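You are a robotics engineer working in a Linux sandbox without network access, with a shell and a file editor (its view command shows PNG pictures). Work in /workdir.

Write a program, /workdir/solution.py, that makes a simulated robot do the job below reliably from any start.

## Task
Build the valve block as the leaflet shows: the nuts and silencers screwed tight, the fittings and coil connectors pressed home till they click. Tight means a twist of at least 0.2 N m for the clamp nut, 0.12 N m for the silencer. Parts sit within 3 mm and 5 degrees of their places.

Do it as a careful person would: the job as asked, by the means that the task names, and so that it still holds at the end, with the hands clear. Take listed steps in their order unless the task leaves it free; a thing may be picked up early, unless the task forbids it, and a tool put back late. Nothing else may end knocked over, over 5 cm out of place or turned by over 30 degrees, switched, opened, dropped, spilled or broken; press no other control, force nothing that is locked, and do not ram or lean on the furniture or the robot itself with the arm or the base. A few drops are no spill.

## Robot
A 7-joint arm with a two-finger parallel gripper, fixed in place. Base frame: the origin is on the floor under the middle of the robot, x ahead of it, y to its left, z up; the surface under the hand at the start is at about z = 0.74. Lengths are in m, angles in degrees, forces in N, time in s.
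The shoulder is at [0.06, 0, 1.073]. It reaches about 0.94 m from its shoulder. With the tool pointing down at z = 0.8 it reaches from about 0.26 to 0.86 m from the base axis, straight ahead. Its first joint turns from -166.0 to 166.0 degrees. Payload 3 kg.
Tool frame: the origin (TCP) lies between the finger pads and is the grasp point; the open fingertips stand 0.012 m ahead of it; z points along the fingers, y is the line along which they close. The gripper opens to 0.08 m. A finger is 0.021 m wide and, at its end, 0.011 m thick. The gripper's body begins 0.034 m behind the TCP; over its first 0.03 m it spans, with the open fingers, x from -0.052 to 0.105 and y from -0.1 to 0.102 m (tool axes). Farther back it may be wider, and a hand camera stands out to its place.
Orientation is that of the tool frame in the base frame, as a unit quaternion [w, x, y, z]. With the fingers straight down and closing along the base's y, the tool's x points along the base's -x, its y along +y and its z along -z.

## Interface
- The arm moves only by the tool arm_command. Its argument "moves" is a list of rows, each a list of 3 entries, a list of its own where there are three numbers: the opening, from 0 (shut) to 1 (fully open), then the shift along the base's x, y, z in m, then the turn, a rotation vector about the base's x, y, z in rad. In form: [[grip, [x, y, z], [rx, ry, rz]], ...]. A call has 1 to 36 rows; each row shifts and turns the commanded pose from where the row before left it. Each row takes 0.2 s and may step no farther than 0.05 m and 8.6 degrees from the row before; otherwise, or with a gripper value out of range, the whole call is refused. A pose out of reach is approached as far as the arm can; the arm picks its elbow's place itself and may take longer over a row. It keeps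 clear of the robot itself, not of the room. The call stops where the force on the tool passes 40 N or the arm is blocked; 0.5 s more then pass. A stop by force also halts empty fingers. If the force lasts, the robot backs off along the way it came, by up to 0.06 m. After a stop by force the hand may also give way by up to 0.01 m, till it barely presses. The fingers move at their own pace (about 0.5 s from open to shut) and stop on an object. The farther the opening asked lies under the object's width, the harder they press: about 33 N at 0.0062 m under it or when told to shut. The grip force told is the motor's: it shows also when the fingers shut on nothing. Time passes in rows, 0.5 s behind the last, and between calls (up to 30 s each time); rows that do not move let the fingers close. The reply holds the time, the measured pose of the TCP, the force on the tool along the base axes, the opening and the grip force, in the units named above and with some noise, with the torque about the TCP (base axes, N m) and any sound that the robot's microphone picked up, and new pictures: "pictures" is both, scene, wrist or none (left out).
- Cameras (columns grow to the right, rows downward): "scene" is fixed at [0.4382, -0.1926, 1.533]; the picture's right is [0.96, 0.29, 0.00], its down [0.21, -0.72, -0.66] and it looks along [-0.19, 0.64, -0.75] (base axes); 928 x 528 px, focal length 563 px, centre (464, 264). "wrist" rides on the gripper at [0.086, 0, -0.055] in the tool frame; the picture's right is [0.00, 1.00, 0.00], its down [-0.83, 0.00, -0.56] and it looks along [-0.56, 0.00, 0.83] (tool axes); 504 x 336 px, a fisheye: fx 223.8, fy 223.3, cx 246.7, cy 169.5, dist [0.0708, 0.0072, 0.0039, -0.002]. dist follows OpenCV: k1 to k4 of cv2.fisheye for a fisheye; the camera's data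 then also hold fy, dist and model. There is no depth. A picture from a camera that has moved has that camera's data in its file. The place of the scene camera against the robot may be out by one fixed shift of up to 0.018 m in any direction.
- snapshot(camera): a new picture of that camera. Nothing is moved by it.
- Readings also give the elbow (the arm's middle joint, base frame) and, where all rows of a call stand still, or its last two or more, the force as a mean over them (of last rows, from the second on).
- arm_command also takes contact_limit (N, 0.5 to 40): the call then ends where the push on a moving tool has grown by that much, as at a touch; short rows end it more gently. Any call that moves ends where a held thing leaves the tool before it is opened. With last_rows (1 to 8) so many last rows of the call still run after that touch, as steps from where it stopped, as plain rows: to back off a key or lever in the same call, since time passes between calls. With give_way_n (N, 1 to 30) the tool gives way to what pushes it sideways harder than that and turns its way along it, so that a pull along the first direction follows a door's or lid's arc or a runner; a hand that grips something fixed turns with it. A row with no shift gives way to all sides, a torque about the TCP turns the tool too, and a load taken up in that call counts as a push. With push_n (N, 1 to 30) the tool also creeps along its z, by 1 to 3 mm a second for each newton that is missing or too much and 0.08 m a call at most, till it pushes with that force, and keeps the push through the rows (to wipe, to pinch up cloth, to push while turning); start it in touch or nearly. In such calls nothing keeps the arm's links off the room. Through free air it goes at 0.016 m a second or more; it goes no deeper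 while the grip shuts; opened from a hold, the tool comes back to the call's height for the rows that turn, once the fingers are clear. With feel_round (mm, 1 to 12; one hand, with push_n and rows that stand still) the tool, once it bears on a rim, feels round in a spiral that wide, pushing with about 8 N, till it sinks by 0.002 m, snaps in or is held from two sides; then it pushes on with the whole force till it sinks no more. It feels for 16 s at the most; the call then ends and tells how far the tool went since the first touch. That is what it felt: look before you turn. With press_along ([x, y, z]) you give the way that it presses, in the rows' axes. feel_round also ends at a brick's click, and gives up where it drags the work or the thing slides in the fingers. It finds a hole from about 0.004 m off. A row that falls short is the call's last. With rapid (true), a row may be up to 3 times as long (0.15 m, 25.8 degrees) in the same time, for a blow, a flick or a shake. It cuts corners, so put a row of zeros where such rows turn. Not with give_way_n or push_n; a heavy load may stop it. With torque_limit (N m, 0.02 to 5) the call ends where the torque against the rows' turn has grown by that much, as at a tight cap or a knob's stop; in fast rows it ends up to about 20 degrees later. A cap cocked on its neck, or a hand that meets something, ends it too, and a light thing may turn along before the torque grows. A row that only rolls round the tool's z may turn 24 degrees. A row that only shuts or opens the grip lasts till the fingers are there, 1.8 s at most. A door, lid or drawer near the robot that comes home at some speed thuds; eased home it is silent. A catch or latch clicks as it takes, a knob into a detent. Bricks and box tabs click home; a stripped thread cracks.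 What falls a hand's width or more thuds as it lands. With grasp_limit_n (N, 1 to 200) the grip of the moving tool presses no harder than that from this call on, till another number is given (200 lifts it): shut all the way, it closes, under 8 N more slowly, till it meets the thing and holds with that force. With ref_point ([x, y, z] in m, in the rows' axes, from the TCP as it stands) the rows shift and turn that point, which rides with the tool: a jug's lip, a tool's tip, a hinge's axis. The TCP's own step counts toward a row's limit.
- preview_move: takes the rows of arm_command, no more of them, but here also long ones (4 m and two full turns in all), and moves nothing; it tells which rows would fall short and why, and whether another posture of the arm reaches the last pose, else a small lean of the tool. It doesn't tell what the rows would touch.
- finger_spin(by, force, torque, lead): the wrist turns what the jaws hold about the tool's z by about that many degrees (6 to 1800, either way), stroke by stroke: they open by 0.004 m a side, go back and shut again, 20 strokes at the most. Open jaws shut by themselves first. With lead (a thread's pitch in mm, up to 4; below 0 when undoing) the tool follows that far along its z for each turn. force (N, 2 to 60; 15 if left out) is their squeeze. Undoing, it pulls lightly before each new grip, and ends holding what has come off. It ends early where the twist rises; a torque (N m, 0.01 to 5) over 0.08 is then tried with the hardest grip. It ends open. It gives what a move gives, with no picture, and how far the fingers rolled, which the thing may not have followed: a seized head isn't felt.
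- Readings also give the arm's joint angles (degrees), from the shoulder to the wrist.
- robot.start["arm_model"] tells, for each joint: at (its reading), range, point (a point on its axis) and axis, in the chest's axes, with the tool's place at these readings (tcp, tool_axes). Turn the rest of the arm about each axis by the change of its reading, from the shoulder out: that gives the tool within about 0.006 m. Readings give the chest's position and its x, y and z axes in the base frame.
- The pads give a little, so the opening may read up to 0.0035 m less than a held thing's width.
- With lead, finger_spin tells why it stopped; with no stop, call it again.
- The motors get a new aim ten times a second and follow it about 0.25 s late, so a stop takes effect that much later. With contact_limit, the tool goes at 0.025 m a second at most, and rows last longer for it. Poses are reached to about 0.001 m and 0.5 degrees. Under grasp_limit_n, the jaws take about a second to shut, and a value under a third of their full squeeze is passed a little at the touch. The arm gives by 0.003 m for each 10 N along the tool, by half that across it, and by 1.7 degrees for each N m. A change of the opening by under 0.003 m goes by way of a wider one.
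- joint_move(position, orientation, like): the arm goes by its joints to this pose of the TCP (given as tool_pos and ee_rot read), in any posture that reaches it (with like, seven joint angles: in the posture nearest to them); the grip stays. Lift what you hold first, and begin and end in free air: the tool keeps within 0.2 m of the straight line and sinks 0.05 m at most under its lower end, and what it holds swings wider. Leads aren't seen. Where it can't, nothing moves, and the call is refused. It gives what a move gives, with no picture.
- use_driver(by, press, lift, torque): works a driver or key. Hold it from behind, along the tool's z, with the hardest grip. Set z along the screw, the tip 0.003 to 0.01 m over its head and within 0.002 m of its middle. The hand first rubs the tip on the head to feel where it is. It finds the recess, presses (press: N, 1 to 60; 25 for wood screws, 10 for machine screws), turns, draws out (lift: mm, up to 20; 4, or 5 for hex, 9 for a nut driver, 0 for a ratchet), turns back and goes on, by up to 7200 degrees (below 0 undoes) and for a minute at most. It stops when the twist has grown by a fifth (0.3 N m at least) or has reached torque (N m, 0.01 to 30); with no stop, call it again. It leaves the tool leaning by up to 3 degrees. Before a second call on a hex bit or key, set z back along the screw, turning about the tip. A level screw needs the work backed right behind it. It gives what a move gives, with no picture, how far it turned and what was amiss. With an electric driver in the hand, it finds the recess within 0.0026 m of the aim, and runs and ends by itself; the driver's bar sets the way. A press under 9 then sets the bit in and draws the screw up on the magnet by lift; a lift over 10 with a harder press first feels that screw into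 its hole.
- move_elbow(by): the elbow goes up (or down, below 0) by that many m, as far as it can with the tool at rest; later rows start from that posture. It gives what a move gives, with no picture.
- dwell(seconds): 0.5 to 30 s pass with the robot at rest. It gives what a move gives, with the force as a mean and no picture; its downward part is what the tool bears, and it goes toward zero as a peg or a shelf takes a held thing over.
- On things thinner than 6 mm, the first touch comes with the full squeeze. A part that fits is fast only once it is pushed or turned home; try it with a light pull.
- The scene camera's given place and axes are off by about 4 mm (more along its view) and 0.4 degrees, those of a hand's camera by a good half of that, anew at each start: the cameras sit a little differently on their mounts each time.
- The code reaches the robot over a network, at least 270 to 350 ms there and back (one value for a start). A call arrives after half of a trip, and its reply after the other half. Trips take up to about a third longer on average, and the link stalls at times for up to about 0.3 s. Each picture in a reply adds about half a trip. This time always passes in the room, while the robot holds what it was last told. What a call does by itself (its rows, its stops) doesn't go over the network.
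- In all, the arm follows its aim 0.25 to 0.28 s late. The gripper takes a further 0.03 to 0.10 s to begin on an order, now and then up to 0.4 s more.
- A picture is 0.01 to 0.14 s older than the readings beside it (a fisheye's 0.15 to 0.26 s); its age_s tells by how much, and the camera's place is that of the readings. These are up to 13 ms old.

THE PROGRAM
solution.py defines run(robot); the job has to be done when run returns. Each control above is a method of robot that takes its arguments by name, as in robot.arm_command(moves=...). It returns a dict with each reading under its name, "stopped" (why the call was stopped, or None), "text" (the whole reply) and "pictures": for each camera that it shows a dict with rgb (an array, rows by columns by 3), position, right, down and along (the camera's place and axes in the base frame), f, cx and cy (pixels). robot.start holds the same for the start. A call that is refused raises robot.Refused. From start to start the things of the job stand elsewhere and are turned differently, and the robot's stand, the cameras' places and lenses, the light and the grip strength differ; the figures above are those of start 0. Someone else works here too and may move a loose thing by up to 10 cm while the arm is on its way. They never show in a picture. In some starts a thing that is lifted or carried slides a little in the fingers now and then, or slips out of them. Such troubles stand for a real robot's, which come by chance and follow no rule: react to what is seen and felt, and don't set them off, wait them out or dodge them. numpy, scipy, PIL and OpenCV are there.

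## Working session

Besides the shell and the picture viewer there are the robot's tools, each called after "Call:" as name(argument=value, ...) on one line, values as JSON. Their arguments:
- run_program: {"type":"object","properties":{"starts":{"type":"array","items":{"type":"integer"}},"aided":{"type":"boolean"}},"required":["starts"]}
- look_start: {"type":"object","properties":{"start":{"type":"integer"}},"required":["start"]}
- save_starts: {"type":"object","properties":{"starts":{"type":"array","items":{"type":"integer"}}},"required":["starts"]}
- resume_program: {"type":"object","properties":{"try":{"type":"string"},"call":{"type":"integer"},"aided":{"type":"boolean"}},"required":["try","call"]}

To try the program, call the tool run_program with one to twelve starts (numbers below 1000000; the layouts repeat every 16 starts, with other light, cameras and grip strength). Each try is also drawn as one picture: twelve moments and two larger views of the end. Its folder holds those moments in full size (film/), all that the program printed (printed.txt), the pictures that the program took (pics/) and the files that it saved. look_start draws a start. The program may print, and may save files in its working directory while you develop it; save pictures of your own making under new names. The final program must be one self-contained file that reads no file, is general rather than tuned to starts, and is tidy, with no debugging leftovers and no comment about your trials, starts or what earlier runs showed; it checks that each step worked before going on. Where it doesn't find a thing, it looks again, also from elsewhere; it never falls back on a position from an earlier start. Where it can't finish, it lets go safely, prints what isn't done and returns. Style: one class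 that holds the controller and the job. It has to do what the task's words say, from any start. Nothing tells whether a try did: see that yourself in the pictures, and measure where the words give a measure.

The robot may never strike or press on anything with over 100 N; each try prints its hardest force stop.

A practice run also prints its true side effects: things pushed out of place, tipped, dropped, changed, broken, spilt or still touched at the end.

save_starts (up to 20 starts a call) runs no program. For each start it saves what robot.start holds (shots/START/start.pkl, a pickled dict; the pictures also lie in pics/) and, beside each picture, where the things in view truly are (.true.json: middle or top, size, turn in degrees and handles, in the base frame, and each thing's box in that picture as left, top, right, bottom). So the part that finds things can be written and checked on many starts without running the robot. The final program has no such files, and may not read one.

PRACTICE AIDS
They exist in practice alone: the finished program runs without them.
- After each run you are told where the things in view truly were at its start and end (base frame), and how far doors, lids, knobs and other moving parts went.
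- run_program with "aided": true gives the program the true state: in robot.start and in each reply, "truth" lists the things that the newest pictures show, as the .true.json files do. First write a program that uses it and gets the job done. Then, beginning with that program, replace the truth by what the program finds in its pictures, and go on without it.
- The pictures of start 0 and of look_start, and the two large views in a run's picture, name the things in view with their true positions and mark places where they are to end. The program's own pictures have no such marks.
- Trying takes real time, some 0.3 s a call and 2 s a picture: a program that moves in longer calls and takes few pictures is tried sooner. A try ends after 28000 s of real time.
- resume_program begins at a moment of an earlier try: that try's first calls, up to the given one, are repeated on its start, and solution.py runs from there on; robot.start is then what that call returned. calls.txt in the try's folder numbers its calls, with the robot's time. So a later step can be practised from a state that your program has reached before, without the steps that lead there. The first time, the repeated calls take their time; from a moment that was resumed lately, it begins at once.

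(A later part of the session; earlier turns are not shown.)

```bash
cd /workdir; sed -n 285,405p src/h_job.py; cat dev/ed.py; cat dev/tail.py; cat dev/short.sh
```

```text
                return

    def come_over_table(self):
        """Finds the table in the scene camera's picture and brings the arm over it with the elbow on top."""
        view = make_view(self.robot.snapshot(camera='scene')['pictures']['scene'])
        self.table = find_table([view], [pale_blue(view)], self.arm.pivots[0])
        goal = apply(self.table.pose, np.array([0, 115, 280]))
        for _ in range(6):
            roll = 0 if abs(self.joints[2]) < 60 else self.arm.limits[6].mean() - self.joints[6]
            try:
                self.glide(shift(*goal - self.aim[:3, 3]) @ self.aim @ turn(Z, np.clip(roll, -60, 60)))
            except RuntimeError:
                self.aim = self.tool
            if length(goal - self.aim[:3, 3]) < 20 and abs(self.joints[2]) < 60:
                return
            self.call('move_elbow', by=0.3)
        raise RuntimeError('the arm does not come over the table')

    def get_bearings(self):
        """Finds the manifold, calibrates the hand's camera on it, then measures the table and finds the parts."""
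        self.mount, self.manifold.pose = np.eye(4), None
        for attempt in range(4):
            views = self.overview(min(attempt, 1))
            self.leaflet.pose = None
            self.expect(views)
            self.find(self.leaflet, views)
            self.find(self.manifold, views)
            if self.manifold.pose is not None:
                break
        else:
            raise RuntimeError('the manifold is not in sight')
        x, y = self.manifold.pose[:2, 3] - self.arm.pivots[0, :2]
        frame = shift(*self.manifold.pose[:3, 3]) @ turn(Z, np.degrees(np.arctan2(y, x)))
        close = self.look_from([frame @ down(*place) for place in (
            (0, -30, 120, -85), (30, 0, 120, 0), (60, 0, 130, 0, -25), (-30, 0, 130, 0, 25), (0, 30, 120, 85))])
        self.expect(views + close, self.manifold)
        self.manifold.pose, self.mount, share = align(
            self.manifold.shape, self.manifold.pose, views + close, (10, 10, 0, 0, 0, 2),
            spans=(12, 8, 6, 4, 3, 2, 1.5, 1.5), mount=(4, 4, 4, 0.5, 0.5, 0.5))
        if share < 0.5:
            raise RuntimeError('the views of the manifold do not agree')
        for view in views:
            view.pose = view.given @ self.mount
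        masks = [(view.fit[SHADE['table']].reshape(view.rim.shape) > 0.6) & (view.depth > 150) for view in views]
        self.table = find_table(views, masks, self.arm.pivots[0])
        self.refit(self.leaflet, views, 5)
        self.survey(views)

    def inspect(self, part, tool, opening):
        """Looks closely at how a part lies."""
        self.go(tool, max(100 - tool[2, 3], 60), opening)
        views = [self.look()]
        self.expect(views, part)
        match = identify(part.shape, part.pose, views, self.chance)
        if not stands(match.pose) or not stands(part.pose):
            for _ in range(2):
                views += self.look_at(apply(part.pose, part.shape.middle), 100, views[-1], part)
            self.expect(views, part)
            match = identify(part.shape, part.pose, views, self.chance)
        if match.quality < part.shape.doubt or match.seen < 0.4:
            self.voids.append((part.shape.solids, part.pose))
            raise RuntimeError(f'the {part.name} is not where it was')
        part.pose = match.pose

    # Choosing what to do

    def open_seats(self, part):
        return [seat for seat in self.seats if seat.name == part.name and not seat.part]

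    def seat_poses(self, part):
        places = np.array([seat.place for seat in self.open_seats(part)])
        return (self.manifold.pose @ places[:, None] @ part.kind.twins).reshape(-1, 4, 4)

    def parking_places(self, part, ground):
        """Poses to let a part go at, the poses it then takes, and their costs."""
        places = list(table_places(self.arm, ground, self.table, part))
        if not part.kind.steady and self.holder.pose is not None:
            places += holder_places(ground, self.holder, part)
        return map(np.array, zip(*places))

    def plan_seating(self, part, pose, ground, cap=np.inf):
        plan = plan_move(self.arm, ground, part, pose, self.seat_poses(part), lean=part.kind.lean, cap=cap)
        plan.seats = plan.cost < np.inf and plan.square
        return plan

    def plan_parking(self, part, ground, cap):
        releases, _, costs = self.parking_places(part, ground)
        plan = plan_move(self.arm, ground, part, part.pose, releases, costs + 12, cap=cap)
        plan.seats = False
        return plan

    def plan(self, part, *left_out, cap=np.inf):
        """How to take a part: straight to its seat if it is due and that goes well, else to an open place."""
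        ground, due = self.ground(part, *left_out), self.open_seats(part)[0].step == self.step
        seating = self.plan_seating(part, part.pose, ground, cap if due else 0)
        if seating.cost < 22:
            return seating
        return min(seating, self.plan_parking(part, ground, min(seating.cost, cap)), key=lambda plan: plan.cost)

    def will_be_shut_in(self, part):
        """Whether the parts of the present step, once seated, would hinder the hand at a later one."""
        if self.open_seats(part)[0].step <= self.step or length(part.pose[:2, 3] - self.manifold.pose[:2, 3]) > 260:
            return False
        now, later = (self.ground(*self.loose_parts(), step=step) for step in (0, self.step))
        cost = plan_move(self.arm, now, part, part.pose).cost
        return cost < np.inf and plan_move(self.arm, later, part, part.pose, cap=cost + 7).cost == np.inf

    def choose(self):
        """The part to move next: the easiest that is due, or else a neighbour that is in the way of one."""
        due = [part for part in self.loose_parts() if self.open_seats(part)[0].step == self.step]
        if not due:
            raise RuntimeError('a part is missing')
        for cap in 12, np.inf:
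            best = min((self.plan(part, cap=cap) for part in due), key=lambda plan: plan.cost)
            if best.cost < np.inf:
                return best
        for part, other in product(due, self.loose_parts()):
            near = length(apply(part.pose, part.shape.corners) - other.pose[:3, 3]).min() < 130
            if near and other is not part and self.plan(part, other).cost < np.inf:
                plan = self.plan(other)
                if plan.cost < np.inf:
import re
def sub(f, old, new, n=1):
    p=f'/workdir/src/{f}.py'; s=open(p).read()
    assert s.count(old)>=1, (f, old[:60]); assert n!=1 or s.count(old)==1, ('many', old[:60])
    open(p,'w').write(s.replace(old,new))
def defn(f, name, new):
    """replace a whole def (function or method)"""
    p=f'/workdir/src/{f}.py'; s=open(p).read()
    m=re.search(rf'^( *)def {name}\(.*?(?=^\1(?:def |@|# |class )|^(?:def |@|# |class )|\Z)', s, re.S|re.M); assert m, name
    tail=re.search(r'\n*\Z', m[0])[0]
    open(p,'w').write(s[:m.start()]+(new.strip('\n')+tail if new else '')+s[m.end():])


# ---- development logging (not part of the final program) ----
import pickle as _pickle, time as _time, traceback as _traceback, sys as _sys
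_Job = ValveBlockJob; _T0 = _time.time()
def _f(v, n=1): return '[' + ' '.join(f'{x:.{n}f}' for x in np.ravel(v)) + ']'
class ValveBlockJob(_Job):
    depth, count = 0, 0
    def say(s, *a):
        if not hasattr(s, 'out'): s.out = open('log.txt', 'a')
        print(' ' * s.depth + ' '.join(map(str, a)), file=s.out, flush=True)
    def rel(s, P):
        M = s.manifold.pose if s.manifold.pose is not None else np.eye(4)
        P = inv(M) @ P
        return _f(P[:3, 3]) + f' lean {np.degrees(np.arccos(np.clip(abs(P[2,2]),0,1))):.0f}{"v" if P[2,2] < 0 else "^"} yaw {np.degrees(np.arctan2(P[1,1], P[0,1])) - 90:.1f}'
    def call(s, control, **a):
        if s.now['t'] > 2300 or _time.time() - _T0 > 75 * 60: raise KeyError('watchdog')
        try: return super().call(control, **a)
        finally:
            s.count += 1; n = s.now
            m = a.get('moves'); mv = f'{len(m)}x {_f(np.sum([r[1] for r in m], 0) * 1000)} r{np.degrees(length(np.sum([r[2] for r in m], 0))):.0f} g{m[0][0] * 80:.0f}' if m else ''
            lim = ' '.join(f'{k[:5]}={v}' for k, v in a.items() if k not in ('moves', 'position', 'orientation', 'like', 'press_along'))
            extra = ' | '.join(l[:150] for l in n['text'].split('\n') if not l.startswith(('t:', 'tool_pos', 'force', 'torque', 'width', 'grasp_f', 'chest', 'elbow', 'pictures', 'joints allow', 'stops so', 'joint angles', 'ee_rot', 'stopped')))
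            s.say(f'#{s.count} {n["t"]:.0f}s {control[:5]} {mv} {lim} -> {s.rel(s.tool)} F{_f(n["force"])} Tz{n["torque"][2]:.2f} w{n["width"] * 1000:.1f} g{n["grasp_force"]:.0f}', 'STOP ' + str(n['stopped'])[:45] if n['stopped'] else '', extra.replace("the force on the tool changed by as much as was asked; the commanded pose now lies on the row's line, as far along as the tool got", 'TOUCH'))
    def state(s):
        return dict(count=s.count, mount=s.mount, tool=s.tool, aim=s.aim, width=s.now['width'], q=s.now['joint angles'], step=s.step,
                    table=s.table and vars(s.table), held=s.held and [t is s.held for t in s.things].index(True), grasp=s.grasp,
                    things=[(t.name, t.pose, t.seat and [k is t.seat for k in s.seats].index(True)) for t in s.things], done=[k.done for k in s.seats])
    def look(s):
        s.count += 1; view = super().look(); view.count = s.count
        with open('looks.pkl', 'ab') as f: _pickle.dump(s.state(), f)
        s.say(f'#{s.count} look'); return view
    def come_over_table(s):
        s.count += 1
        _pickle.dump({k: v for k, v in s.robot.start.items() if k != 'pictures'}, open('start.pkl', 'wb'))
        return super().come_over_table()
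def _describe(s, x):
    if isinstance(x, Record) and hasattr(x, 'shape'): return x.name + (' ' + s.rel(x.pose) if x.pose is not None else '')
    if isinstance(x, Record) and hasattr(x, 'cost'):
        return f'plan {x.part.name} cost {x.cost:.1f} seats {x.seats}' + (f' w{x.width:.0f}/{x.opening:.0f} at {s.rel(x.start @ x.approach)}' if x.cost < np.inf else '')
    if isinstance(x, Record) and hasattr(x, 'place'): return f'seat {x.name} {x.place[0, 3]:.0f}'
    if isinstance(x, tuple) and len(x) == 3: return f'release {s.rel(x[0])} spare {x[1]} end {s.rel(x[2])}'
    if isinstance(x, (bool, np.bool_, float, str)): return f'{x:.3f}' if isinstance(x, float) else str(x)
    return ''
def _wrap(name):
    def method(s, *a, **k):
        s.say(f'>{name}', *(_describe(s, x) for x in a)); s.depth += 1; t0 = _time.process_time(); r = None
        try:
            r = getattr(_Job, name)(s, *a, **k); return r
        except RuntimeError as e:
            if not hasattr(e, 'told'): e.told = True; s.say('MISHAP', e)
            raise
        finally:
            s.depth -= 1
            if name == 'survey':
                for t in s.things: s.say('   ', _describe(s, t), '' if t.pose is None else _f(apply(t.pose, t.shape.middle) + 740 * Z, 0))
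            if name in ('refit_held', 'pick') and s.held: s.say('  grasp', _f(inv(s.grasp)[:3, 3]), _f(inv(s.grasp)[:3, 2], 3))
            if name in _TOLD or r is not None: s.say(f'<{name}', _describe(s, r), *(_describe(s, x) for x in a[:1] if name in _TOLD), f'cpu {_time.process_time() - t0:.1f}')
    setattr(ValveBlockJob, name, method)
_TOLD = ('inspect', 'refit', 'survey', 'get_bearings', 'move')
for _n in 'get_bearings survey inspect refit refit_manifold refit_held plan choose pick park holds_fast press_home insert check_seated screw unscrew leave_in vacate move let_go topple check_block choose_place corner_views'.split():
    if hasattr(_Job, _n): _wrap(_n)
_settle = settle
def settle(shape, poses, views, *a, **k):
    m = _settle(shape, poses, views, *a, **k)
    who = _sys._getframe(1)
    while who.f_code.co_name.startswith('<'): who = who.f_back
    if who.f_code.co_name != 'identify': _job.say(f'  settle q{m.quality:.2f} seen{m.seen:.2f} moved {_f(m.pose[:3, 3] - poses[0][:3, 3])} {_f(spin(poses[0], m.pose))}')
    return m
_identify = identify
def identify(shape, near, views, chance):
    m = _identify(shape, near, views, chance); _job.say(f'  identify q{m.quality:.2f} seen{m.seen:.2f}', _job.rel(m.pose)); return m
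def run(robot):
    global _job
    _job = ValveBlockJob(robot)
    try: _job.finish()
    except Exception: _job.say(_traceback.format_exc()); print(_traceback.format_exc()[-600:])
    print('twists', [round(k.twist, 2) for k in _job.seats if k.twist], f'real {_time.time() - _T0:.0f}')
    print(f't {_job.now["t"]:.0f} calls {_job.count} cpu {_time.process_time():.0f}')
sed -E 's/ lean ([0-9]+)[v^] yaw/ l\1 y/g; s/stopped in row/row/; s/: the torque grew.*/ TQ/; s/: the force on the tool.*/ TOUCH/; s/ +mean force: / mF/; s/\[0.0 0.0 0.0\] //; s/0.13999999999999999/.14/; s/arm_c //' | cut -c1-${1:-170}
```

```bash
cd /workdir; cat src/a_geometry.py src/b_models.py
```

```text
"""Builds the valve block: silencers, fittings, valves, clamp bar, nuts, coil connectors.

Lengths are in mm and angles in degrees. Poses are 4 x 4 matrices in the base frame, lowered
so that the table top is z = 0. Things are modelled as sets of convex solids; the same models
serve to find them in the pictures and to keep the hand clear of them.
"""
from functools import lru_cache
from itertools import product
from types import SimpleNamespace as Record

import cv2
import numpy as np
from scipy.spatial import ConvexHull
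from scipy.spatial.transform import Rotation

TABLE_HEIGHT = 740.0
OVERHANG = 27.0  # how far the arm may stand out over a table edge that has a wall behind it
GIVE = 0.3  # how far the arm yields to a newton along the tool
X, Y, Z = np.eye(3)
inv = np.linalg.inv


# Poses

def motion(steps):
    """Poses from rows of a shift and a rotation vector."""
    steps = np.asarray(steps, float)
    poses = np.tile(np.eye(4), steps.shape[:-1] + (1, 1))
    turns = Rotation.from_rotvec(steps[..., 3:].reshape(-1, 3), degrees=True).as_matrix()
    poses[..., :3, :3] = turns.reshape(steps.shape[:-1] + (3, 3))
    poses[..., :3, 3] = steps[..., :3]
    return poses


def shift(x=0.0, y=0.0, z=0.0):
    return motion(np.stack(np.broadcast_arrays(x, y, z, 0, 0, 0), -1))


def turn(axis, degrees):
    return motion(np.multiply.outer(degrees, np.r_[0, 0, 0, axis]))


def apply(poses, points):
    """Points moved by a pose, or by each of several poses."""
    moved = points @ np.swapaxes(poses[..., :3, :3], -1, -2)
    return moved + (poses[..., None, :3, 3] if np.ndim(points) > 1 else poses[..., :3, 3])


def stepped(pose, way, swing):
    """A pose shifted, and turned about its own origin, in base axes."""
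    return shift(*pose[:3, 3] + way) @ motion(np.r_[0, 0, 0, swing]) @ shift(*-pose[:3, 3]) @ pose


def spin(start, goal):
    """Rotation vector from one orientation to another, in base axes."""
    change = goal[..., :3, :3] @ np.swapaxes(start[..., :3, :3], -1, -2)
    return Rotation.from_matrix(change).as_rotvec(degrees=True)


def length(vectors):
    return np.linalg.norm(vectors, axis=-1)


def unit(vectors):
    return vectors / (length(vectors)[..., None] + 1e-9)


def down(x, y, z, yaw, tilt=0.0):
    """Tool pose with the fingers down; the camera is behind the yaw, and rises with the tilt."""
    return shift(x, y, z) @ turn(Z, yaw) @ turn(Y, 180 + np.asarray(tilt))


# Solids and shapes

def solid(colour, corners):
    """Convex solid with its bounding planes, triangles, and edges with the faces that meet there."""
    corners = np.array(corners, float)
    hull = ConvexHull(corners)
    face, side = np.nonzero(hull.neighbors > np.arange(len(hull.simplices))[:, None])
    meeting = hull.equations[np.c_[face, hull.neighbors[face, side]], :3]
    ends = corners[hull.simplices[face[:, None], (side[:, None] + [1, 2]) % 3]]
    bent = (meeting[:, 0] * meeting[:, 1]).sum(1) < 0.9999
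    return Record(colour=colour, corners=corners, edges=ends[bent], meeting=meeting[bent],
                  planes=np.unique(hull.equations.round(5), axis=0).astype(np.float32),
                  triangles=corners[hull.simplices], normals=hull.equations[:, :3])


def box(colour, width, depth, low, high, x=0.0, y=0.0):
    spans = (x - width / 2, x + width / 2), (y - depth / 2, y + depth / 2), (low, high)
    return solid(colour, list(product(*spans)))


def rod(colour, radius, low, high, x=0.0, y=0.0, sides=16, top=None):
    angles = np.arange(sides) * 2 * np.pi / sides
    ring = np.c_[np.cos(angles), np.sin(angles), np.zeros(sides)]
    return solid(colour, np.r_[ring * radius + [x, y, low], ring * (top or radius) + [x, y, high]])


def entry(body, eye, rays):
    """How far from the eye each ray enters a solid; infinite where it misses."""
    slope = np.tensordot(body.planes[:, :3], rays, (1, -1)) + np.float32(1e-12)
    eye = np.reshape(eye, (1,) * (rays.ndim - eye.ndim) + eye.shape)
    reach = -np.moveaxis(eye @ body.planes[:, :3].T + body.planes[:, 3], -1, 0) / slope
    near, far = (reach * (slope < 0)).max(0), (reach + np.float32(1e20) * (slope < 0)).min(0)
    return np.where((0 < near) & (near < far), near, np.inf)


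def in_sight(solids, points, eye):
    """Which points no solid hides from the eye."""
    rays = (points - eye).astype(np.float32)
    distance = length(rays)
    rays, eye = rays / distance[..., None], eye.astype(np.float32)
    return np.all([entry(body, eye, rays) > distance - 0.4 for body in solids], 0)


def edge_points(solids, step):
    """Points along the edges, with their directions, adjoining faces and shares of length."""
    edges = np.concatenate([body.edges for body in solids])
    ways = edges[:, 1] - edges[:, 0]
    counts = np.ceil(length(ways) / step).astype(int)
    index = np.repeat(np.arange(len(edges)), counts)
    along = np.concatenate([(np.arange(count) + 0.5) / count for count in counts])
    return Record(points=edges[index, 0] + along[:, None] * ways[index], ways=unit(ways)[index],
                  meeting=np.concatenate([body.meeting for body in solids])[index],
                  size=(length(ways) / counts)[index])


def edges_in_sight(solids, edges, eye):
    """Which edge points show: sharp edges in front, and the outline of round faces."""
    facing = ((eye - edges.points)[..., None, :] * edges.meeting).sum(-1) > 0
    smooth = (edges.meeting[:, 0] * edges.meeting[:, 1]).sum(1) > 0.8
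    shown = np.where(smooth, facing[..., 0] != facing[..., 1], facing.any(-1))
    return shown & in_sight(solids, edges.points, eye)


def face_points(solids, count):
    """Points strewn over the faces. Small solids tell the most, so they get more than their share."""
    chance = np.random.default_rng(0)
    areas = [length(np.cross(*(body.triangles[:, 1:] - body.triangles[:, :1]).swapaxes(0, 1))) / 2
             for body in solids]
    shares = np.array([area.sum() for area in areas])
    shares = shares * (shares.max() / shares).clip(max=8) ** 0.5
    columns = []
    for body, area, share in zip(solids, areas, shares):
        number = int(np.ceil(count * share / shares.sum()))
        picked = np.searchsorted(area.cumsum(), (np.arange(number) + 0.5) / number * area.sum())
        points = np.einsum('nk,nkd->nd', chance.dirichlet([1, 1, 1], number), body.triangles[picked])
        columns.append((points, body.normals[picked], np.full(number, share / number),
                        np.full(number, SHADE[body.colour])))
    points, normals, size, colour = map(np.concatenate, zip(*columns))
    return Record(points=points, normals=normals, size=size, colour=colour)


# Colours as seen against the table's: log red over green, log blue over green, log brightness.
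# Each is a list of clusters, given by their middle and their spread.
PALE_BLUE = (0.0, 0.01, 0.0), (0.024, 0.06, 0.5)
ALUMINIUM = (0.14, -0.08, 0.15), (0.05, 0.09, 0.45)
COLOURS = {
    'table': [PALE_BLUE],
    'wall': [((-0.6, 0.9, -0.9), (0.4, 0.3, 0.6))],
    'red': [((1.0, -0.08, -0.78), (0.28, 0.13, 0.4))],
    'green': [((-0.6, -0.44, -0.85), (0.2, 0.15, 0.4))],
    'blue': [((-0.37, 0.38, -0.76), (0.13, 0.11, 0.35))],
    'cyan': [((-0.4, 0.22, -0.1), (0.14, 0.07, 0.3))],
    'orange': [((0.55, -0.8, -0.3), (0.1, 0.26, 0.45))],
    'brass': [((0.31, -0.63, -0.4), (0.09, 0.22, 0.6))],
    'bronze': [((0.29, -0.28, -0.24), (0.06, 0.1, 0.4))],
    'wood': [((0.31, -0.37, -0.3), (0.06, 0.1, 0.55))],
    'black': [((0.07, -0.02, -1.1), (0.1, 0.09, 0.3))],
    'dark': [((0.11, -0.05, -0.7), (0.05, 0.07, 0.4))],
    'grey': [((0.11, -0.07, -0.2), (0.045, 0.06, 0.35))],
    'light': [ALUMINIUM],
    'mirror': [PALE_BLUE, ALUMINIUM, ((0.06, 0.25, -0.2), (0.06, 0.18, 0.35))],
    'unknown': [],
}
SHADE = {name: index for index, name in enumerate(COLOURS)}

BLOCK_TOP = 31.2
STATIONS = {'blue valve': -54, 'green valve': -18, 'blanking block': 18, 'red valve': 54}
SILENCER_PORTS = (-121.3, -29.4), (121.3, -29.4)
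FITTING_PORTS = (-54, -34), (-18, -34), (54, -34)
STUDS = (-96, 10), (96, 10)
HOLDER_TOP = 17
HOLDER_HOLES = (-26, -48), (-26, 0), (-26, 48), (26, -30), (26, 30)


def manifold_solids():
    top = BLOCK_TOP
    solids = [box('light', 276, 100, 7.3, top), box('dark', 296, 114, 0, 7.3),
              rod('brass', 6.1, top, top + 0.6, 18, -34, sides=6)]
    solids += [rod('grey', 5, top, top + 0.05, *port) for port in SILENCER_PORTS + FITTING_PORTS]
    for x in STATIONS.values():
        solids += [rod('black', 6.1, top, top + 0.05, x, 2), rod('brass', 4.6, top, top + 7.8, x, 2, top=2.8),
                   rod('black', 4.7, top, top + 0.05, x, 30), rod('brass', 3.2, top, top + 6.2, x, 30, top=2.5)]
    for stud in STUDS:
        solids += [rod('light', 6.4, top, 57.7, *stud, sides=6), rod('light', 2.9, 57.7, 80.2, *stud)]
    return solids


def block_solids(colour):
    return [box(colour, 22, 56, 0, 26.2), rod('black', 5, -0.1, 0, y=-14), rod('black', 3.6, -0.1, 0, y=14)]


def valve_solids(colour):
    return block_solids(colour) + [
        box('black', 20.8, 20.9, 26.2, 39.7, y=17.3), box('light', 10, 10, 39.7, 45.8, y=17.1),
        rod('brass', 2.6, 26.2, 26.3, y=-22, sides=12)]


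@lru_cache
def hand_solids(opening):
    """In the tool's frame: the fingers, the body as it is seen and as it touches things, the camera, the wrist."""
    def taper(*levels):
        return solid('unknown', [(x * half, y, z) for half, inner, outer, z in levels
                                 for x in (-1, 1) for y in (inner, outer)])

    def level(side, half, inner, outer, z):
        return half, side * (opening / 2 + inner), side * (opening / 2 + outer), z

    fingers = [taper(*(level(side, *sizes) for sizes in levels)) for side in (-1, 1) for levels in (
        [(10.5, 0, 11.5, 12), (10.5, 0, 12, -4)],
        [(12, 1, 23.5, -4), (15.5, 8, 27, -33)])]
    bulges = [rod('unknown', 35, -33, -53, -2, y, 12, top=51).corners for y in (-55, 58)]
    body = np.concatenate([*bulges, *(corners - 97 * Z for corners in bulges),
                           taper((32, -99, 101, -33), (32, -104, 104, -150)).corners])
    camera = [(x, y, z) for x, z in ((73, -61), (95, -48), (108, -64), (108, -90), (40, -110), (40, -85))
              for y in (-13, 13)]
    return fingers + [taper((21, -102, 102, -33), (31, -104, 104, -60), (31, -104, 104, -108)),
                      solid('unknown', body), solid('unknown', camera), rod('unknown', 48, -220, -108, sides=8)]


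def sight_lines(count):
    """Directions spread evenly over a sphere."""
    height, angle = 1 - (2 * np.arange(count) + 1) / count, np.arange(count) * np.pi * (3 - 5 ** 0.5)
    return np.c_[np.sqrt(1 - height ** 2)[:, None] * np.c_[np.cos(angle), np.sin(angle)], height]


SIGHTS = sight_lines(200)


def probe(shape, eyes, count):
    """For each eye: points on the faces and edges that it sees, the faces' colours, and the worth of both."""
    faces, edges, eyes = shape.faces, shape.edges, eyes[:, None]
    facing = (unit(eyes - faces.points) * faces.normals).sum(-1).clip(0)
    areas = facing * faces.size * in_sight(shape.solids, faces.points, eyes)
    lengths = edges_in_sight(shape.solids, edges, eyes) * edges.size * (3 + shape.radius / 20)
    lots = (np.arange(count) + 0.5) / count
    spots, lines = (np.array([np.searchsorted(row, lots * row[-1]) for row in weights.cumsum(1)])
                    for weights in (areas, lengths))
    points = np.concatenate([faces.points[spots], edges.points[lines], (edges.points + edges.ways)[lines]], 1)
    return np.float32(points.swapaxes(1, 2)), faces.colour[spots], np.c_[areas.sum(1), lengths.sum(1)]


def make_shape(solids, key, rests=(), step=2.0, doubt=0.42, stress=1, is_round=False, slopes=False):
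    """A thing's model.

    It has a key colour, which may be stressed, ways to rest besides upright, and a rating that is too poor.
    """
    corners = np.concatenate([body.corners for body in solids])
    middle, half = (corners.min(0) + corners.max(0)) / 2, np.ptp(corners, axis=0) / 2
    rests = np.array([np.eye(4)] + [turn(*rest) for rest in rests]) @ shift(*-middle)
    rests[:, 2, 3] -= apply(rests, corners)[..., 2].min(1)
    shape = Record(solids=solids, corners=corners, middle=middle, radius=length(half), rests=rests,
                   marks=middle + np.outer([1, -1], Z * length(half) if is_round else half),
                   faces=face_points(solids, 600), edges=edge_points(solids, step),
                   key=SHADE[key], doubt=doubt, is_round=is_round, slopes=slopes)
    shape.faces.size[shape.faces.colour == shape.key] *= stress
    eyes = np.split(middle + SIGHTS * (150 + shape.radius), 20)
    shape.probes = [np.concatenate(column) for column in zip(*(probe(shape, some, 40) for some in eyes))]
    return shape


def make_shapes():
    """All things on the table, in the order in which they are looked for."""
    block_rests = (Y, 90), (Y, -90), (X, 90), (X, -90)
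    round_rests = (Y, 90), (Y, 180)
    sheet = solid('light', list(product((-210, 210), (-2, 2), (0, 328))) @ turn(X, 36)[:3, :3])
    bar = [box('dark', 215.7, 15.9, 0, 9.7)] + [rod('black', 3.5, -0.1, 9.8, x) for x, _ in STUDS]
    rest = [box('wood', 9.5, 44, 0, 12, -70), box('wood', 9.5, 44, 0, 12, 70), box('wood', 130, 11.5, 0, 4)]
    holder = [box('dark', 92, 136, 0, HOLDER_TOP)]
    holder += [rod('black', 5.3, HOLDER_TOP, HOLDER_TOP + 0.05, *hole) for hole in HOLDER_HOLES]
    silencer = [rod('brass', 3.5, 0, 9), rod('black', 12.2, 9, 24.3), rod('bronze', 10.1, 24.3, 46.5, top=8.1)]
    nut = [rod('orange', 13.5, 0, 16, top=12.9), rod('brass', 5.2, 16, 16.1), rod('black', 3.3, -0.1, 16.2)]
    connector = [box('grey', 21.5, 21.5, 0, 21.4), rod('orange', 5.7, 21.4, 26), box('black', 12, 12, -0.1, 0)]
    fitting = [rod('mirror', 3.6, 0, 10.5), rod('mirror', 6.8, 10.5, 26.5), rod('light', 6.8, 26.5, 29.3, top=5.5),
               rod('cyan', 7, 29.3, 31.9), rod('blue', 2.9, 31.9, 32)]
    return {
        'leaflet': make_shape([sheet], 'light', step=5),
        'manifold': make_shape(manifold_solids(), 'light', step=4, doubt=0.55),
        'holder': make_shape(holder, 'dark', step=4, doubt=0.6),
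        'clamp bar': make_shape(bar, 'dark', [(X, 90)], doubt=0.6, slopes=True),
        'rest': make_shape(rest, 'wood', doubt=0.35),
        **{f'{colour} valve': make_shape(valve_solids(colour), colour, [*block_rests, (X, 157)])
           for colour in ('red', 'green', 'blue')},
        'nut': make_shape(nut, 'orange', round_rests, is_round=True),
        'silencer': make_shape(silencer, 'bronze', [*round_rests, (Y, 100)], is_round=True),
        'connector': make_shape(connector, 'grey', round_rests),
        'fitting': make_shape(fitting, 'cyan', round_rests, doubt=0.29, stress=5, is_round=True),
        'blanking block': make_shape(block_solids('mirror'), 'mirror', [*block_rests, (Y, 180)]),
    }
```

```bash
cd /workdir; grep -n "MISHAP" runs/024_start196/log.txt | head; cat runs/024_start196/printed.txt | head -20; n=$(grep -n "slipped" runs/024_start196/log.txt | head -1 | cut -d: -f1); sed -n "$((n-22)),$((n+25))p" runs/024_start196/log.txt | sh dev/short.sh 200
```

```text
708:  MISHAP the blue valve slipped out of the fingers
817: MISHAP a part is missing
923: MISHAP a part is missing
Setback: the blue valve slipped out of the fingers.
Setback: a part is missing.
Setback: a part is missing.
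Setback: the held thing left the tool; the commanded pose is now the measured one.
Setback: the arm fell short.
Not done: blue valve not fitted, clamp bar not fitted, nut not fitted, nut not fitted, connector not fitted, connector not fitted, connector not fitted.
twists [0.22, 0.29] real 2198
t 1409 calls 630 cpu 439
<choose plan blue valve cost 0.2 seats True w21/37 at [-250.1 95.0 40.6] l0 y -180.4 cpu 0.6
>move plan blue valve cost 0.2 seats True w21/37 at [-250.1 95.0 40.6] l0 y -180.4
 >inspect blue valve [-250.2 77.7 0.1] l0 y -0.4  36.900
  #320 661s 3x [0.0 0.0 52.0] r0 g29  -> [-248.9 78.5 100.2] l0 y 89.6 F[-0.1 0.0 0.0] Tz-0.02 w28.5 g0  
  #321 664s joint   -> [-250.6 94.9 101.4] l0 y -180.4 F[0.6 -0.3 -1.0] Tz0.00 w28.5 g0  
  #322 665s 1x r0 g37  -> [-250.6 95.0 101.3] l0 y -180.5 F[-0.4 0.3 0.0] Tz0.00 w36.3 g0 mF[-0.07, 0.06, 0.15]
  #323 look
    identify q0.84 seen1.27 [-250.2 78.2 0.1] l0 y -0.6
 <inspect  blue valve [-250.2 78.2 0.1] l0 y -0.6 cpu 0.9
 >plan blue valve [-250.2 78.2 0.1] l0 y -0.6
 <plan plan blue valve cost 0.2 seats True w21/37 at [-250.0 95.5 40.6] l0 y -180.6 cpu 0.5
 >pick plan blue valve cost 0.2 seats True w21/37 at [-250.0 95.5 40.6] l0 y -180.6
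  #324 668s joint   -> [-249.9 95.7 101.5] l0 y -180.5 F[-0.3 0.5 0.6] Tz0.03 w36.3 g0  
  #325 670s 2x [0.0 0.0 -30.0] r0 g37  -> [-249.9 95.6 71.9] l0 y -180.5 F[-0.3 0.9 0.5] Tz0.03 w36.3 g0  
  #326 look
  >refit blue valve [-250.2 78.2 0.1] l0 y -0.6 
     settle q0.85 seen1.48 moved [0.2 -0.1 0.0] [0.0 0.0 0.0]
  <refit True blue valve [-249.9 78.3 0.1] l0 y -0.5 cpu 0.1
  #327 672s 2x [0.2 -0.1 -6.0] r0 g37  -> [-250.0 95.7 65.4] l0 y -180.5 F[0.2 0.5 0.6] Tz-0.01 w36.3 g0  
  #328 674s 5x [0.0 0.0 -24.0] r0 g37 conta=4.0 -> [-250.1 95.8 41.2] l0 y -180.5 F[-0.1 -0.4 -0.3] Tz0.00 w36.3 g0  
  #329 675s 1x r0 g0  -> [-250.0 95.5 41.3] l0 y -180.5 F[-0.1 -0.7 1.0] Tz0.00 w20.6 g34 mF[0.01, 0.12, 0.04]
  #330 676s 3x [0.0 0.0 12.0] r0 g0 conta=10 -> [-249.9 95.6 53.1] l0 y -180.5 F[-0.4 0.2 -1.7] Tz0.02 w9.1 g34  
  MISHAP the blue valve slipped out of the fingers
<move  plan blue valve cost 0.2 seats True w21/37 at [-250.1 95.0 40.6] l0 y -180.4 cpu 2.0
#331 678s 4x [0.0 0.0 20.0] r0 g7  -> [-249.3 95.0 73.1] l0 y -180.5 F[0.1 0.6 -0.9] Tz0.02 w9.9 g12  
#332 680s 6x [0.0 0.0 141.9] r0 g7  -> [-249.3 95.4 214.7] l0 y -180.5 F[0.2 -0.1 -1.0] Tz0.01 w9.9 g11  
#333 684s joint   -> [-24.1 -1.4 214.6] l0 y 75.2 F[0.5 -0.3 -1.6] Tz0.00 w9.9 g12  
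#334 look
#335 687s joint   -> [-138.5 0.8 214.9] l0 y 81.2 F[0.1 -0.2 -1.3] Tz-0.02 w9.9 g12  
#336 look
#337 691s joint   -> [-115.9 111.1 214.7] l0 y -262.2 F[0.6 -1.0 -0.4] Tz-0.04 w9.9 g11  
#338 look
#339 695s joint   -> [204.9 134.4 214.7] l0 y 62.1 F[-0.6 0.3 -0.9] Tz-0.02 w9.9 g11  
#340 look
#341 698s joint   -> [179.6 -7.5 215.6] l0 y -264.6 F[0.3 -0.8 -0.7] Tz-0.01 w9.9 g12  
#342 look
>survey 
 >refit manifold [-0.0 0.0 -0.0] l0 y 0.0 
    settle q0.82 seen2.59 moved [-0.2 -0.2 -0.0] [0.0 0.0 -0.0]
 <refit True manifold [0.0 0.0 -0.0] l0 y 0.0 cpu 0.8
   identify q0.83 seen3.23 [244.9 25.2 0.0] l0 y -0.2
   identify q0.62 seen3.20 [-34.1 125.6 10.4] l6 y -12.3
   identify q0.53 seen2.32 [20.3 136.1 -0.0] l0 y -0.2
   identify q0.29 seen0.42 [236.4 332.9 0.1] l0 y -28.9
   identify q0.24 seen0.40 [181.8 325.3 41.7] l34 y -126.9
   settle q-0.36 seen2.87 moved [0.4 -0.2 1.4] [-0.0 0.0 2.1]
   identify q0.61 seen3.06 [218.3 179.0 0.1] l0 y 36.5
   identify q0.48 seen3.48 [168.5 126.3 0.1] l0 y -209.8
```

```bash
cd /workdir; grep -l "slipped" runs/02*/log.txt | while read f; do echo == $f; grep -n -B4 -A2 "MISHAP.*slipped" $f | sh dev/short.sh 220; done | head -120
```

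```text
== runs/020_start170/log.txt
709- >park
710-  #336 648s 2x [0.0 0.0 46.0] r0 g0  -> [-245.3 212.1 79.5] l10 y 75.5 F[0.6 -0.5 -0.8] Tz0.00 w55.7 g26  
711-  #337 650s joint   -> [-159.6 133.5 80.8] l10 y 75.5 F[0.3 -0.1 -1.8] Tz0.01 w55.7 g26  
712-  #338 654s joint   -> [-277.5 -24.7 79.9] l10 y -179.9 F[0.1 -0.7 -0.5] Tz0.02 w0.1 g20 STOP the held thing left the tool; the commanded p 
713:  MISHAP the blue valve slipped out of the fingers
714-<move  plan blue valve cost 20.6 seats False w56/72 at [-245.6 212.9 22.0] l10 y 75.4 cpu 5.8
715-#339 656s 4x [0.0 0.0 20.0] r0 g0  -> [-277.3 -25.4 99.6] l10 y -179.9 F[-1.2 0.0 -0.1] Tz-0.03 w0.1 g19  
== runs/023_start172/log.txt
307-  #168 337s 3x [0.0 0.0 12.0] r0 g0 conta=10 -> [252.9 232.0 37.9] l0 y -232.1 F[-0.4 0.6 0.2] Tz-0.03 w13.0 g22  
308-   grasp [0.2 -0.0 26.0] [-0.000 -0.000 -1.000]
309- >insert
310-  #169 339s 4x [0.0 0.0 82.5] r0 g0  -> [253.8 231.2 119.7] l0 y -232.1 F[-0.3 -0.1 -0.7] Tz0.00 w0.1 g17  
311:  MISHAP the fitting slipped out of the fingers
312-<move  plan fitting cost 0.5 seats True w14/30 at [253.9 231.8 26.5] l0 y -231.0 cpu 3.2
313-#170 340s 4x [0.0 0.0 20.0] r0 g0  -> [253.8 231.2 119.8] l0 y -232.1 F[0.2 -0.2 1.0] Tz0.01 w0.1 g17 STOP row 1: the held thing left the too 
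== runs/023_start182/log.txt
1159-  #579 1178s 3x [0.0 0.0 12.0] r0 g0 conta=10 -> [-208.6 178.5 30.8] l10 y -244.2 F[0.1 -0.3 -0.2] Tz-0.01 w21.4 g30  
1160-   grasp [1.9 0.0 18.4] [-0.174 0.000 -0.985]
1161- >insert
1162-  #580 1181s 5x [0.0 0.0 119.0] r0 g0  -> [-209.4 177.5 149.1] l10 y -244.2 F[0.8 -0.3 0.4] Tz0.01 w0.0 g21  
1163:  MISHAP the connector slipped out of the fingers
1164-<move  plan connector cost 3.6 seats True w22/38 at [-209.2 178.0 19.0] l10 y -245.7 cpu 2.5
1165-#581 1182s 4x [0.0 0.0 20.0] r0 g0  -> [-209.4 177.4 149.3] l10 y -244.2 F[-0.2 0.4 0.7] Tz-0.01 w0.0 g22 STOP row 1: the held thing left the too 
== runs/024_start194/log.txt
1169-  #588 1213s 3x [0.0 0.0 12.0] r0 g0 conta=10 -> [28.7 200.4 31.0] l0 y -242.8 F[-0.2 0.2 0.2] Tz-0.01 w21.2 g22  
1170-   grasp [0.0 -0.0 19.3] [-0.000 -0.000 -1.000]
1171- >insert
1172-  #589 1215s 4x [0.0 0.0 94.4] r0 g0  -> [28.6 200.4 125.1] l0 y -242.8 F[0.2 0.3 1.2] Tz0.02 w0.0 g17  
1173:  MISHAP the connector slipped out of the fingers
1174-<move  plan connector cost 1.7 seats True w22/38 at [29.4 199.5 19.1] l0 y -243.6 cpu 2.5
1175-#590 1217s 4x [0.0 0.0 20.0] r0 g7  -> [28.7 200.5 145.4] l0 y -242.8 F[-0.4 0.2 0.5] Tz0.00 w6.1 g0  
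== runs/024_start196/log.txt
704-  #327 672s 2x [0.2 -0.1 -6.0] r0 g37  -> [-250.0 95.7 65.4] l0 y -180.5 F[0.2 0.5 0.6] Tz-0.01 w36.3 g0  
705-  #328 674s 5x [0.0 0.0 -24.0] r0 g37 conta=4.0 -> [-250.1 95.8 41.2] l0 y -180.5 F[-0.1 -0.4 -0.3] Tz0.00 w36.3 g0  
706-  #329 675s 1x r0 g0  -> [-250.0 95.5 41.3] l0 y -180.5 F[-0.1 -0.7 1.0] Tz0.00 w20.6 g34 mF[0.01, 0.12, 0.04]
707-  #330 676s 3x [0.0 0.0 12.0] r0 g0 conta=10 -> [-249.9 95.6 53.1] l0 y -180.5 F[-0.4 0.2 -1.7] Tz0.02 w9.1 g34  
708:  MISHAP the blue valve slipped out of the fingers
709-<move  plan blue valve cost 0.2 seats True w21/37 at [-250.1 95.0 40.6] l0 y -180.4 cpu 2.0
710-#331 678s 4x [0.0 0.0 20.0] r0 g7  -> [-249.3 95.0 73.1] l0 y -180.5 F[0.1 0.6 -0.9] Tz0.02 w9.9 g12  
```

```bash
cd /workdir; grep -n "clamp bar\|MISHAP\|topple\|choose_place" runs/024_start187/log.txt | sh dev/short.sh 170 | head -60; ls runs | grep -E "start(11|27|187|171|43)$"
```

```text
56:     clamp bar [-21.9 150.8 10.8] l90 y 49.7 [467 586 751]
226:  >choose_place
227:  <choose_place release [167.5 148.2 12.2] l90 y -90.2 spare 0 end [167.5 148.2 12.2] l90 y -90.2 cpu 1.4
277:  >choose_place
278:  <choose_place release [233.6 -22.9 12.7] l20 y 88.0 spare 0 end [233.6 -24.2 8.0] l0 y 88.0 cpu 2.5
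546:  MISHAP the hand met something
581:    clamp bar [-22.7 151.5 10.7] l90 y 50.2 [467 586 751]
893: >plan clamp bar [-23.1 151.4 10.7] l90 y 50.2
894: <plan plan clamp bar cost inf seats False cpu 0.5
895: >plan clamp bar [-23.1 151.4 10.7] l90 y 50.2
896: <plan plan clamp bar cost 49.0 seats False w10/26 at [-16.2 152.3 20.4] l2 y -219.7 cpu 0.7
897:<choose plan clamp bar cost 49.0 seats False w10/26 at [-16.2 152.3 20.4] l2 y -219.7 cpu 1.2
898:>move plan clamp bar cost 49.0 seats False w10/26 at [-16.2 152.3 20.4] l2 y -219.7
899: >inspect clamp bar [-23.1 151.4 10.7] l90 y 50.2  25.700
911: <inspect  clamp bar [-16.8 158.9 11.5] l90 y 50.3 cpu 4.1
912: >plan clamp bar [-16.8 158.9 11.5] l90 y 50.3
913: <plan plan clamp bar cost 48.8 seats False w10/26 at [-20.2 155.2 18.5] l2 y -219.7 cpu 0.6
914: >pick plan clamp bar cost 48.8 seats False w10/26 at [-20.2 155.2 18.5] l2 y -219.7
918:  >refit clamp bar [-16.8 158.9 11.5] l90 y 50.3 
920:  <refit True clamp bar [-17.3 159.1 11.5] l90 y 50.3 cpu 0.1
927:  >choose_place
928:  <choose_place release [-254.3 23.3 7.9] l90 y 20.6 spare 0 end [-254.3 23.3 7.9] l90 y 20.6 cpu 3.0
939:  >topple
949:<move  plan clamp bar cost 49.0 seats False w10/26 at [-16.2 152.3 20.4] l2 y -219.7 cpu 9.3
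951: >plan clamp bar [-254.3 23.3 7.9] l90 y 20.6
952: <plan plan clamp bar cost inf seats False cpu 0.5
953: >plan clamp bar [-254.3 23.3 7.9] l90 y 20.6
954: <plan plan clamp bar cost 44.6 seats False w10/26 at [-250.0 25.8 14.9] l0 y -239.8 cpu 0.8
955:<choose plan clamp bar cost 44.6 seats False w10/26 at [-250.0 25.8 14.9] l0 y -239.8 cpu 1.3
956:>move plan clamp bar cost 44.6 seats False w10/26 at [-250.0 25.8 14.9] l0 y -239.8
957: >inspect clamp bar [-254.3 23.3 7.9] l90 y 20.6  25.700
969: <inspect  clamp bar [-232.3 36.7 7.6] l90 y 30.6 cpu 3.9
970: >plan clamp bar [-232.3 36.7 7.6] l90 y 30.6
971: <plan plan clamp bar cost 44.9 seats False w10/26 at [-236.6 34.2 14.6] l0 y -239.5 cpu 0.8
972: >pick plan clamp bar cost 44.9 seats False w10/26 at [-236.6 34.2 14.6] l0 y -239.5
976:  >refit clamp bar [-232.3 36.7 7.6] l90 y 30.6 
978:  <refit True clamp bar [-233.1 37.7 7.6] l90 y 30.5 cpu 0.1
985:  >choose_place
986:  <choose_place release [-254.3 23.3 7.9] l90 y 20.6 spare 0 end [-254.3 23.3 7.9] l90 y 20.6 cpu 2.6
997:  >topple
1007:<move  plan clamp bar cost 44.6 seats False w10/26 at [-250.0 25.8 14.9] l0 y -239.8 cpu 8.7
1009: >plan clamp bar [-254.3 23.3 7.9] l90 y 20.6
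1010: <plan plan clamp bar cost inf seats False cpu 0.7
1011: >plan clamp bar [-254.3 23.3 7.9] l90 y 20.6
1012: <plan plan clamp bar cost 44.6 seats False w10/26 at [-250.0 25.8 14.9] l0 y -239.8 cpu 1.0
1013:<choose plan clamp bar cost 44.6 seats False w10/26 at [-250.0 25.8 14.9] l0 y -239.8 cpu 1.6
1014:>move plan clamp bar cost 44.6 seats False w10/26 at [-250.0 25.8 14.9] l0 y -239.8
1015: >inspect clamp bar [-254.3 23.3 7.9] l90 y 20.6  25.700
1027: <inspect  clamp bar [-242.0 34.4 7.8] l90 y 18.1 cpu 4.1
1028: >plan clamp bar [-242.0 34.4 7.8] l90 y 18.1
1029: <plan plan clamp bar cost 44.6 seats False w10/26 at [-237.6 36.9 14.8] l0 y -240.4 cpu 1.0
1030: >pick plan clamp bar cost 44.6 seats False w10/26 at [-237.6 36.9 14.8] l0 y -240.4
1034:  >refit clamp bar [-242.0 34.4 7.8] l90 y 18.1 
1036:  <refit True clamp bar [-242.2 35.1 7.8] l90 y 18.0 cpu 0.2
1043:  >choose_place
1044:  <choose_place release [-254.3 23.3 7.9] l90 y 20.6 spare 0 end [-254.3 23.3 7.9] l90 y 20.6 cpu 2.5
1054:  >topple
1064:<move  plan clamp bar cost 44.6 seats False w10/26 at [-250.0 25.8 14.9] l0 y -239.8 cpu 9.2
1066: >plan clamp bar [-254.3 23.3 7.9] l90 y 20.6
1067: <plan plan clamp bar cost inf seats False cpu 0.5
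003_start11
017_start27
023_start187
024_start187
```

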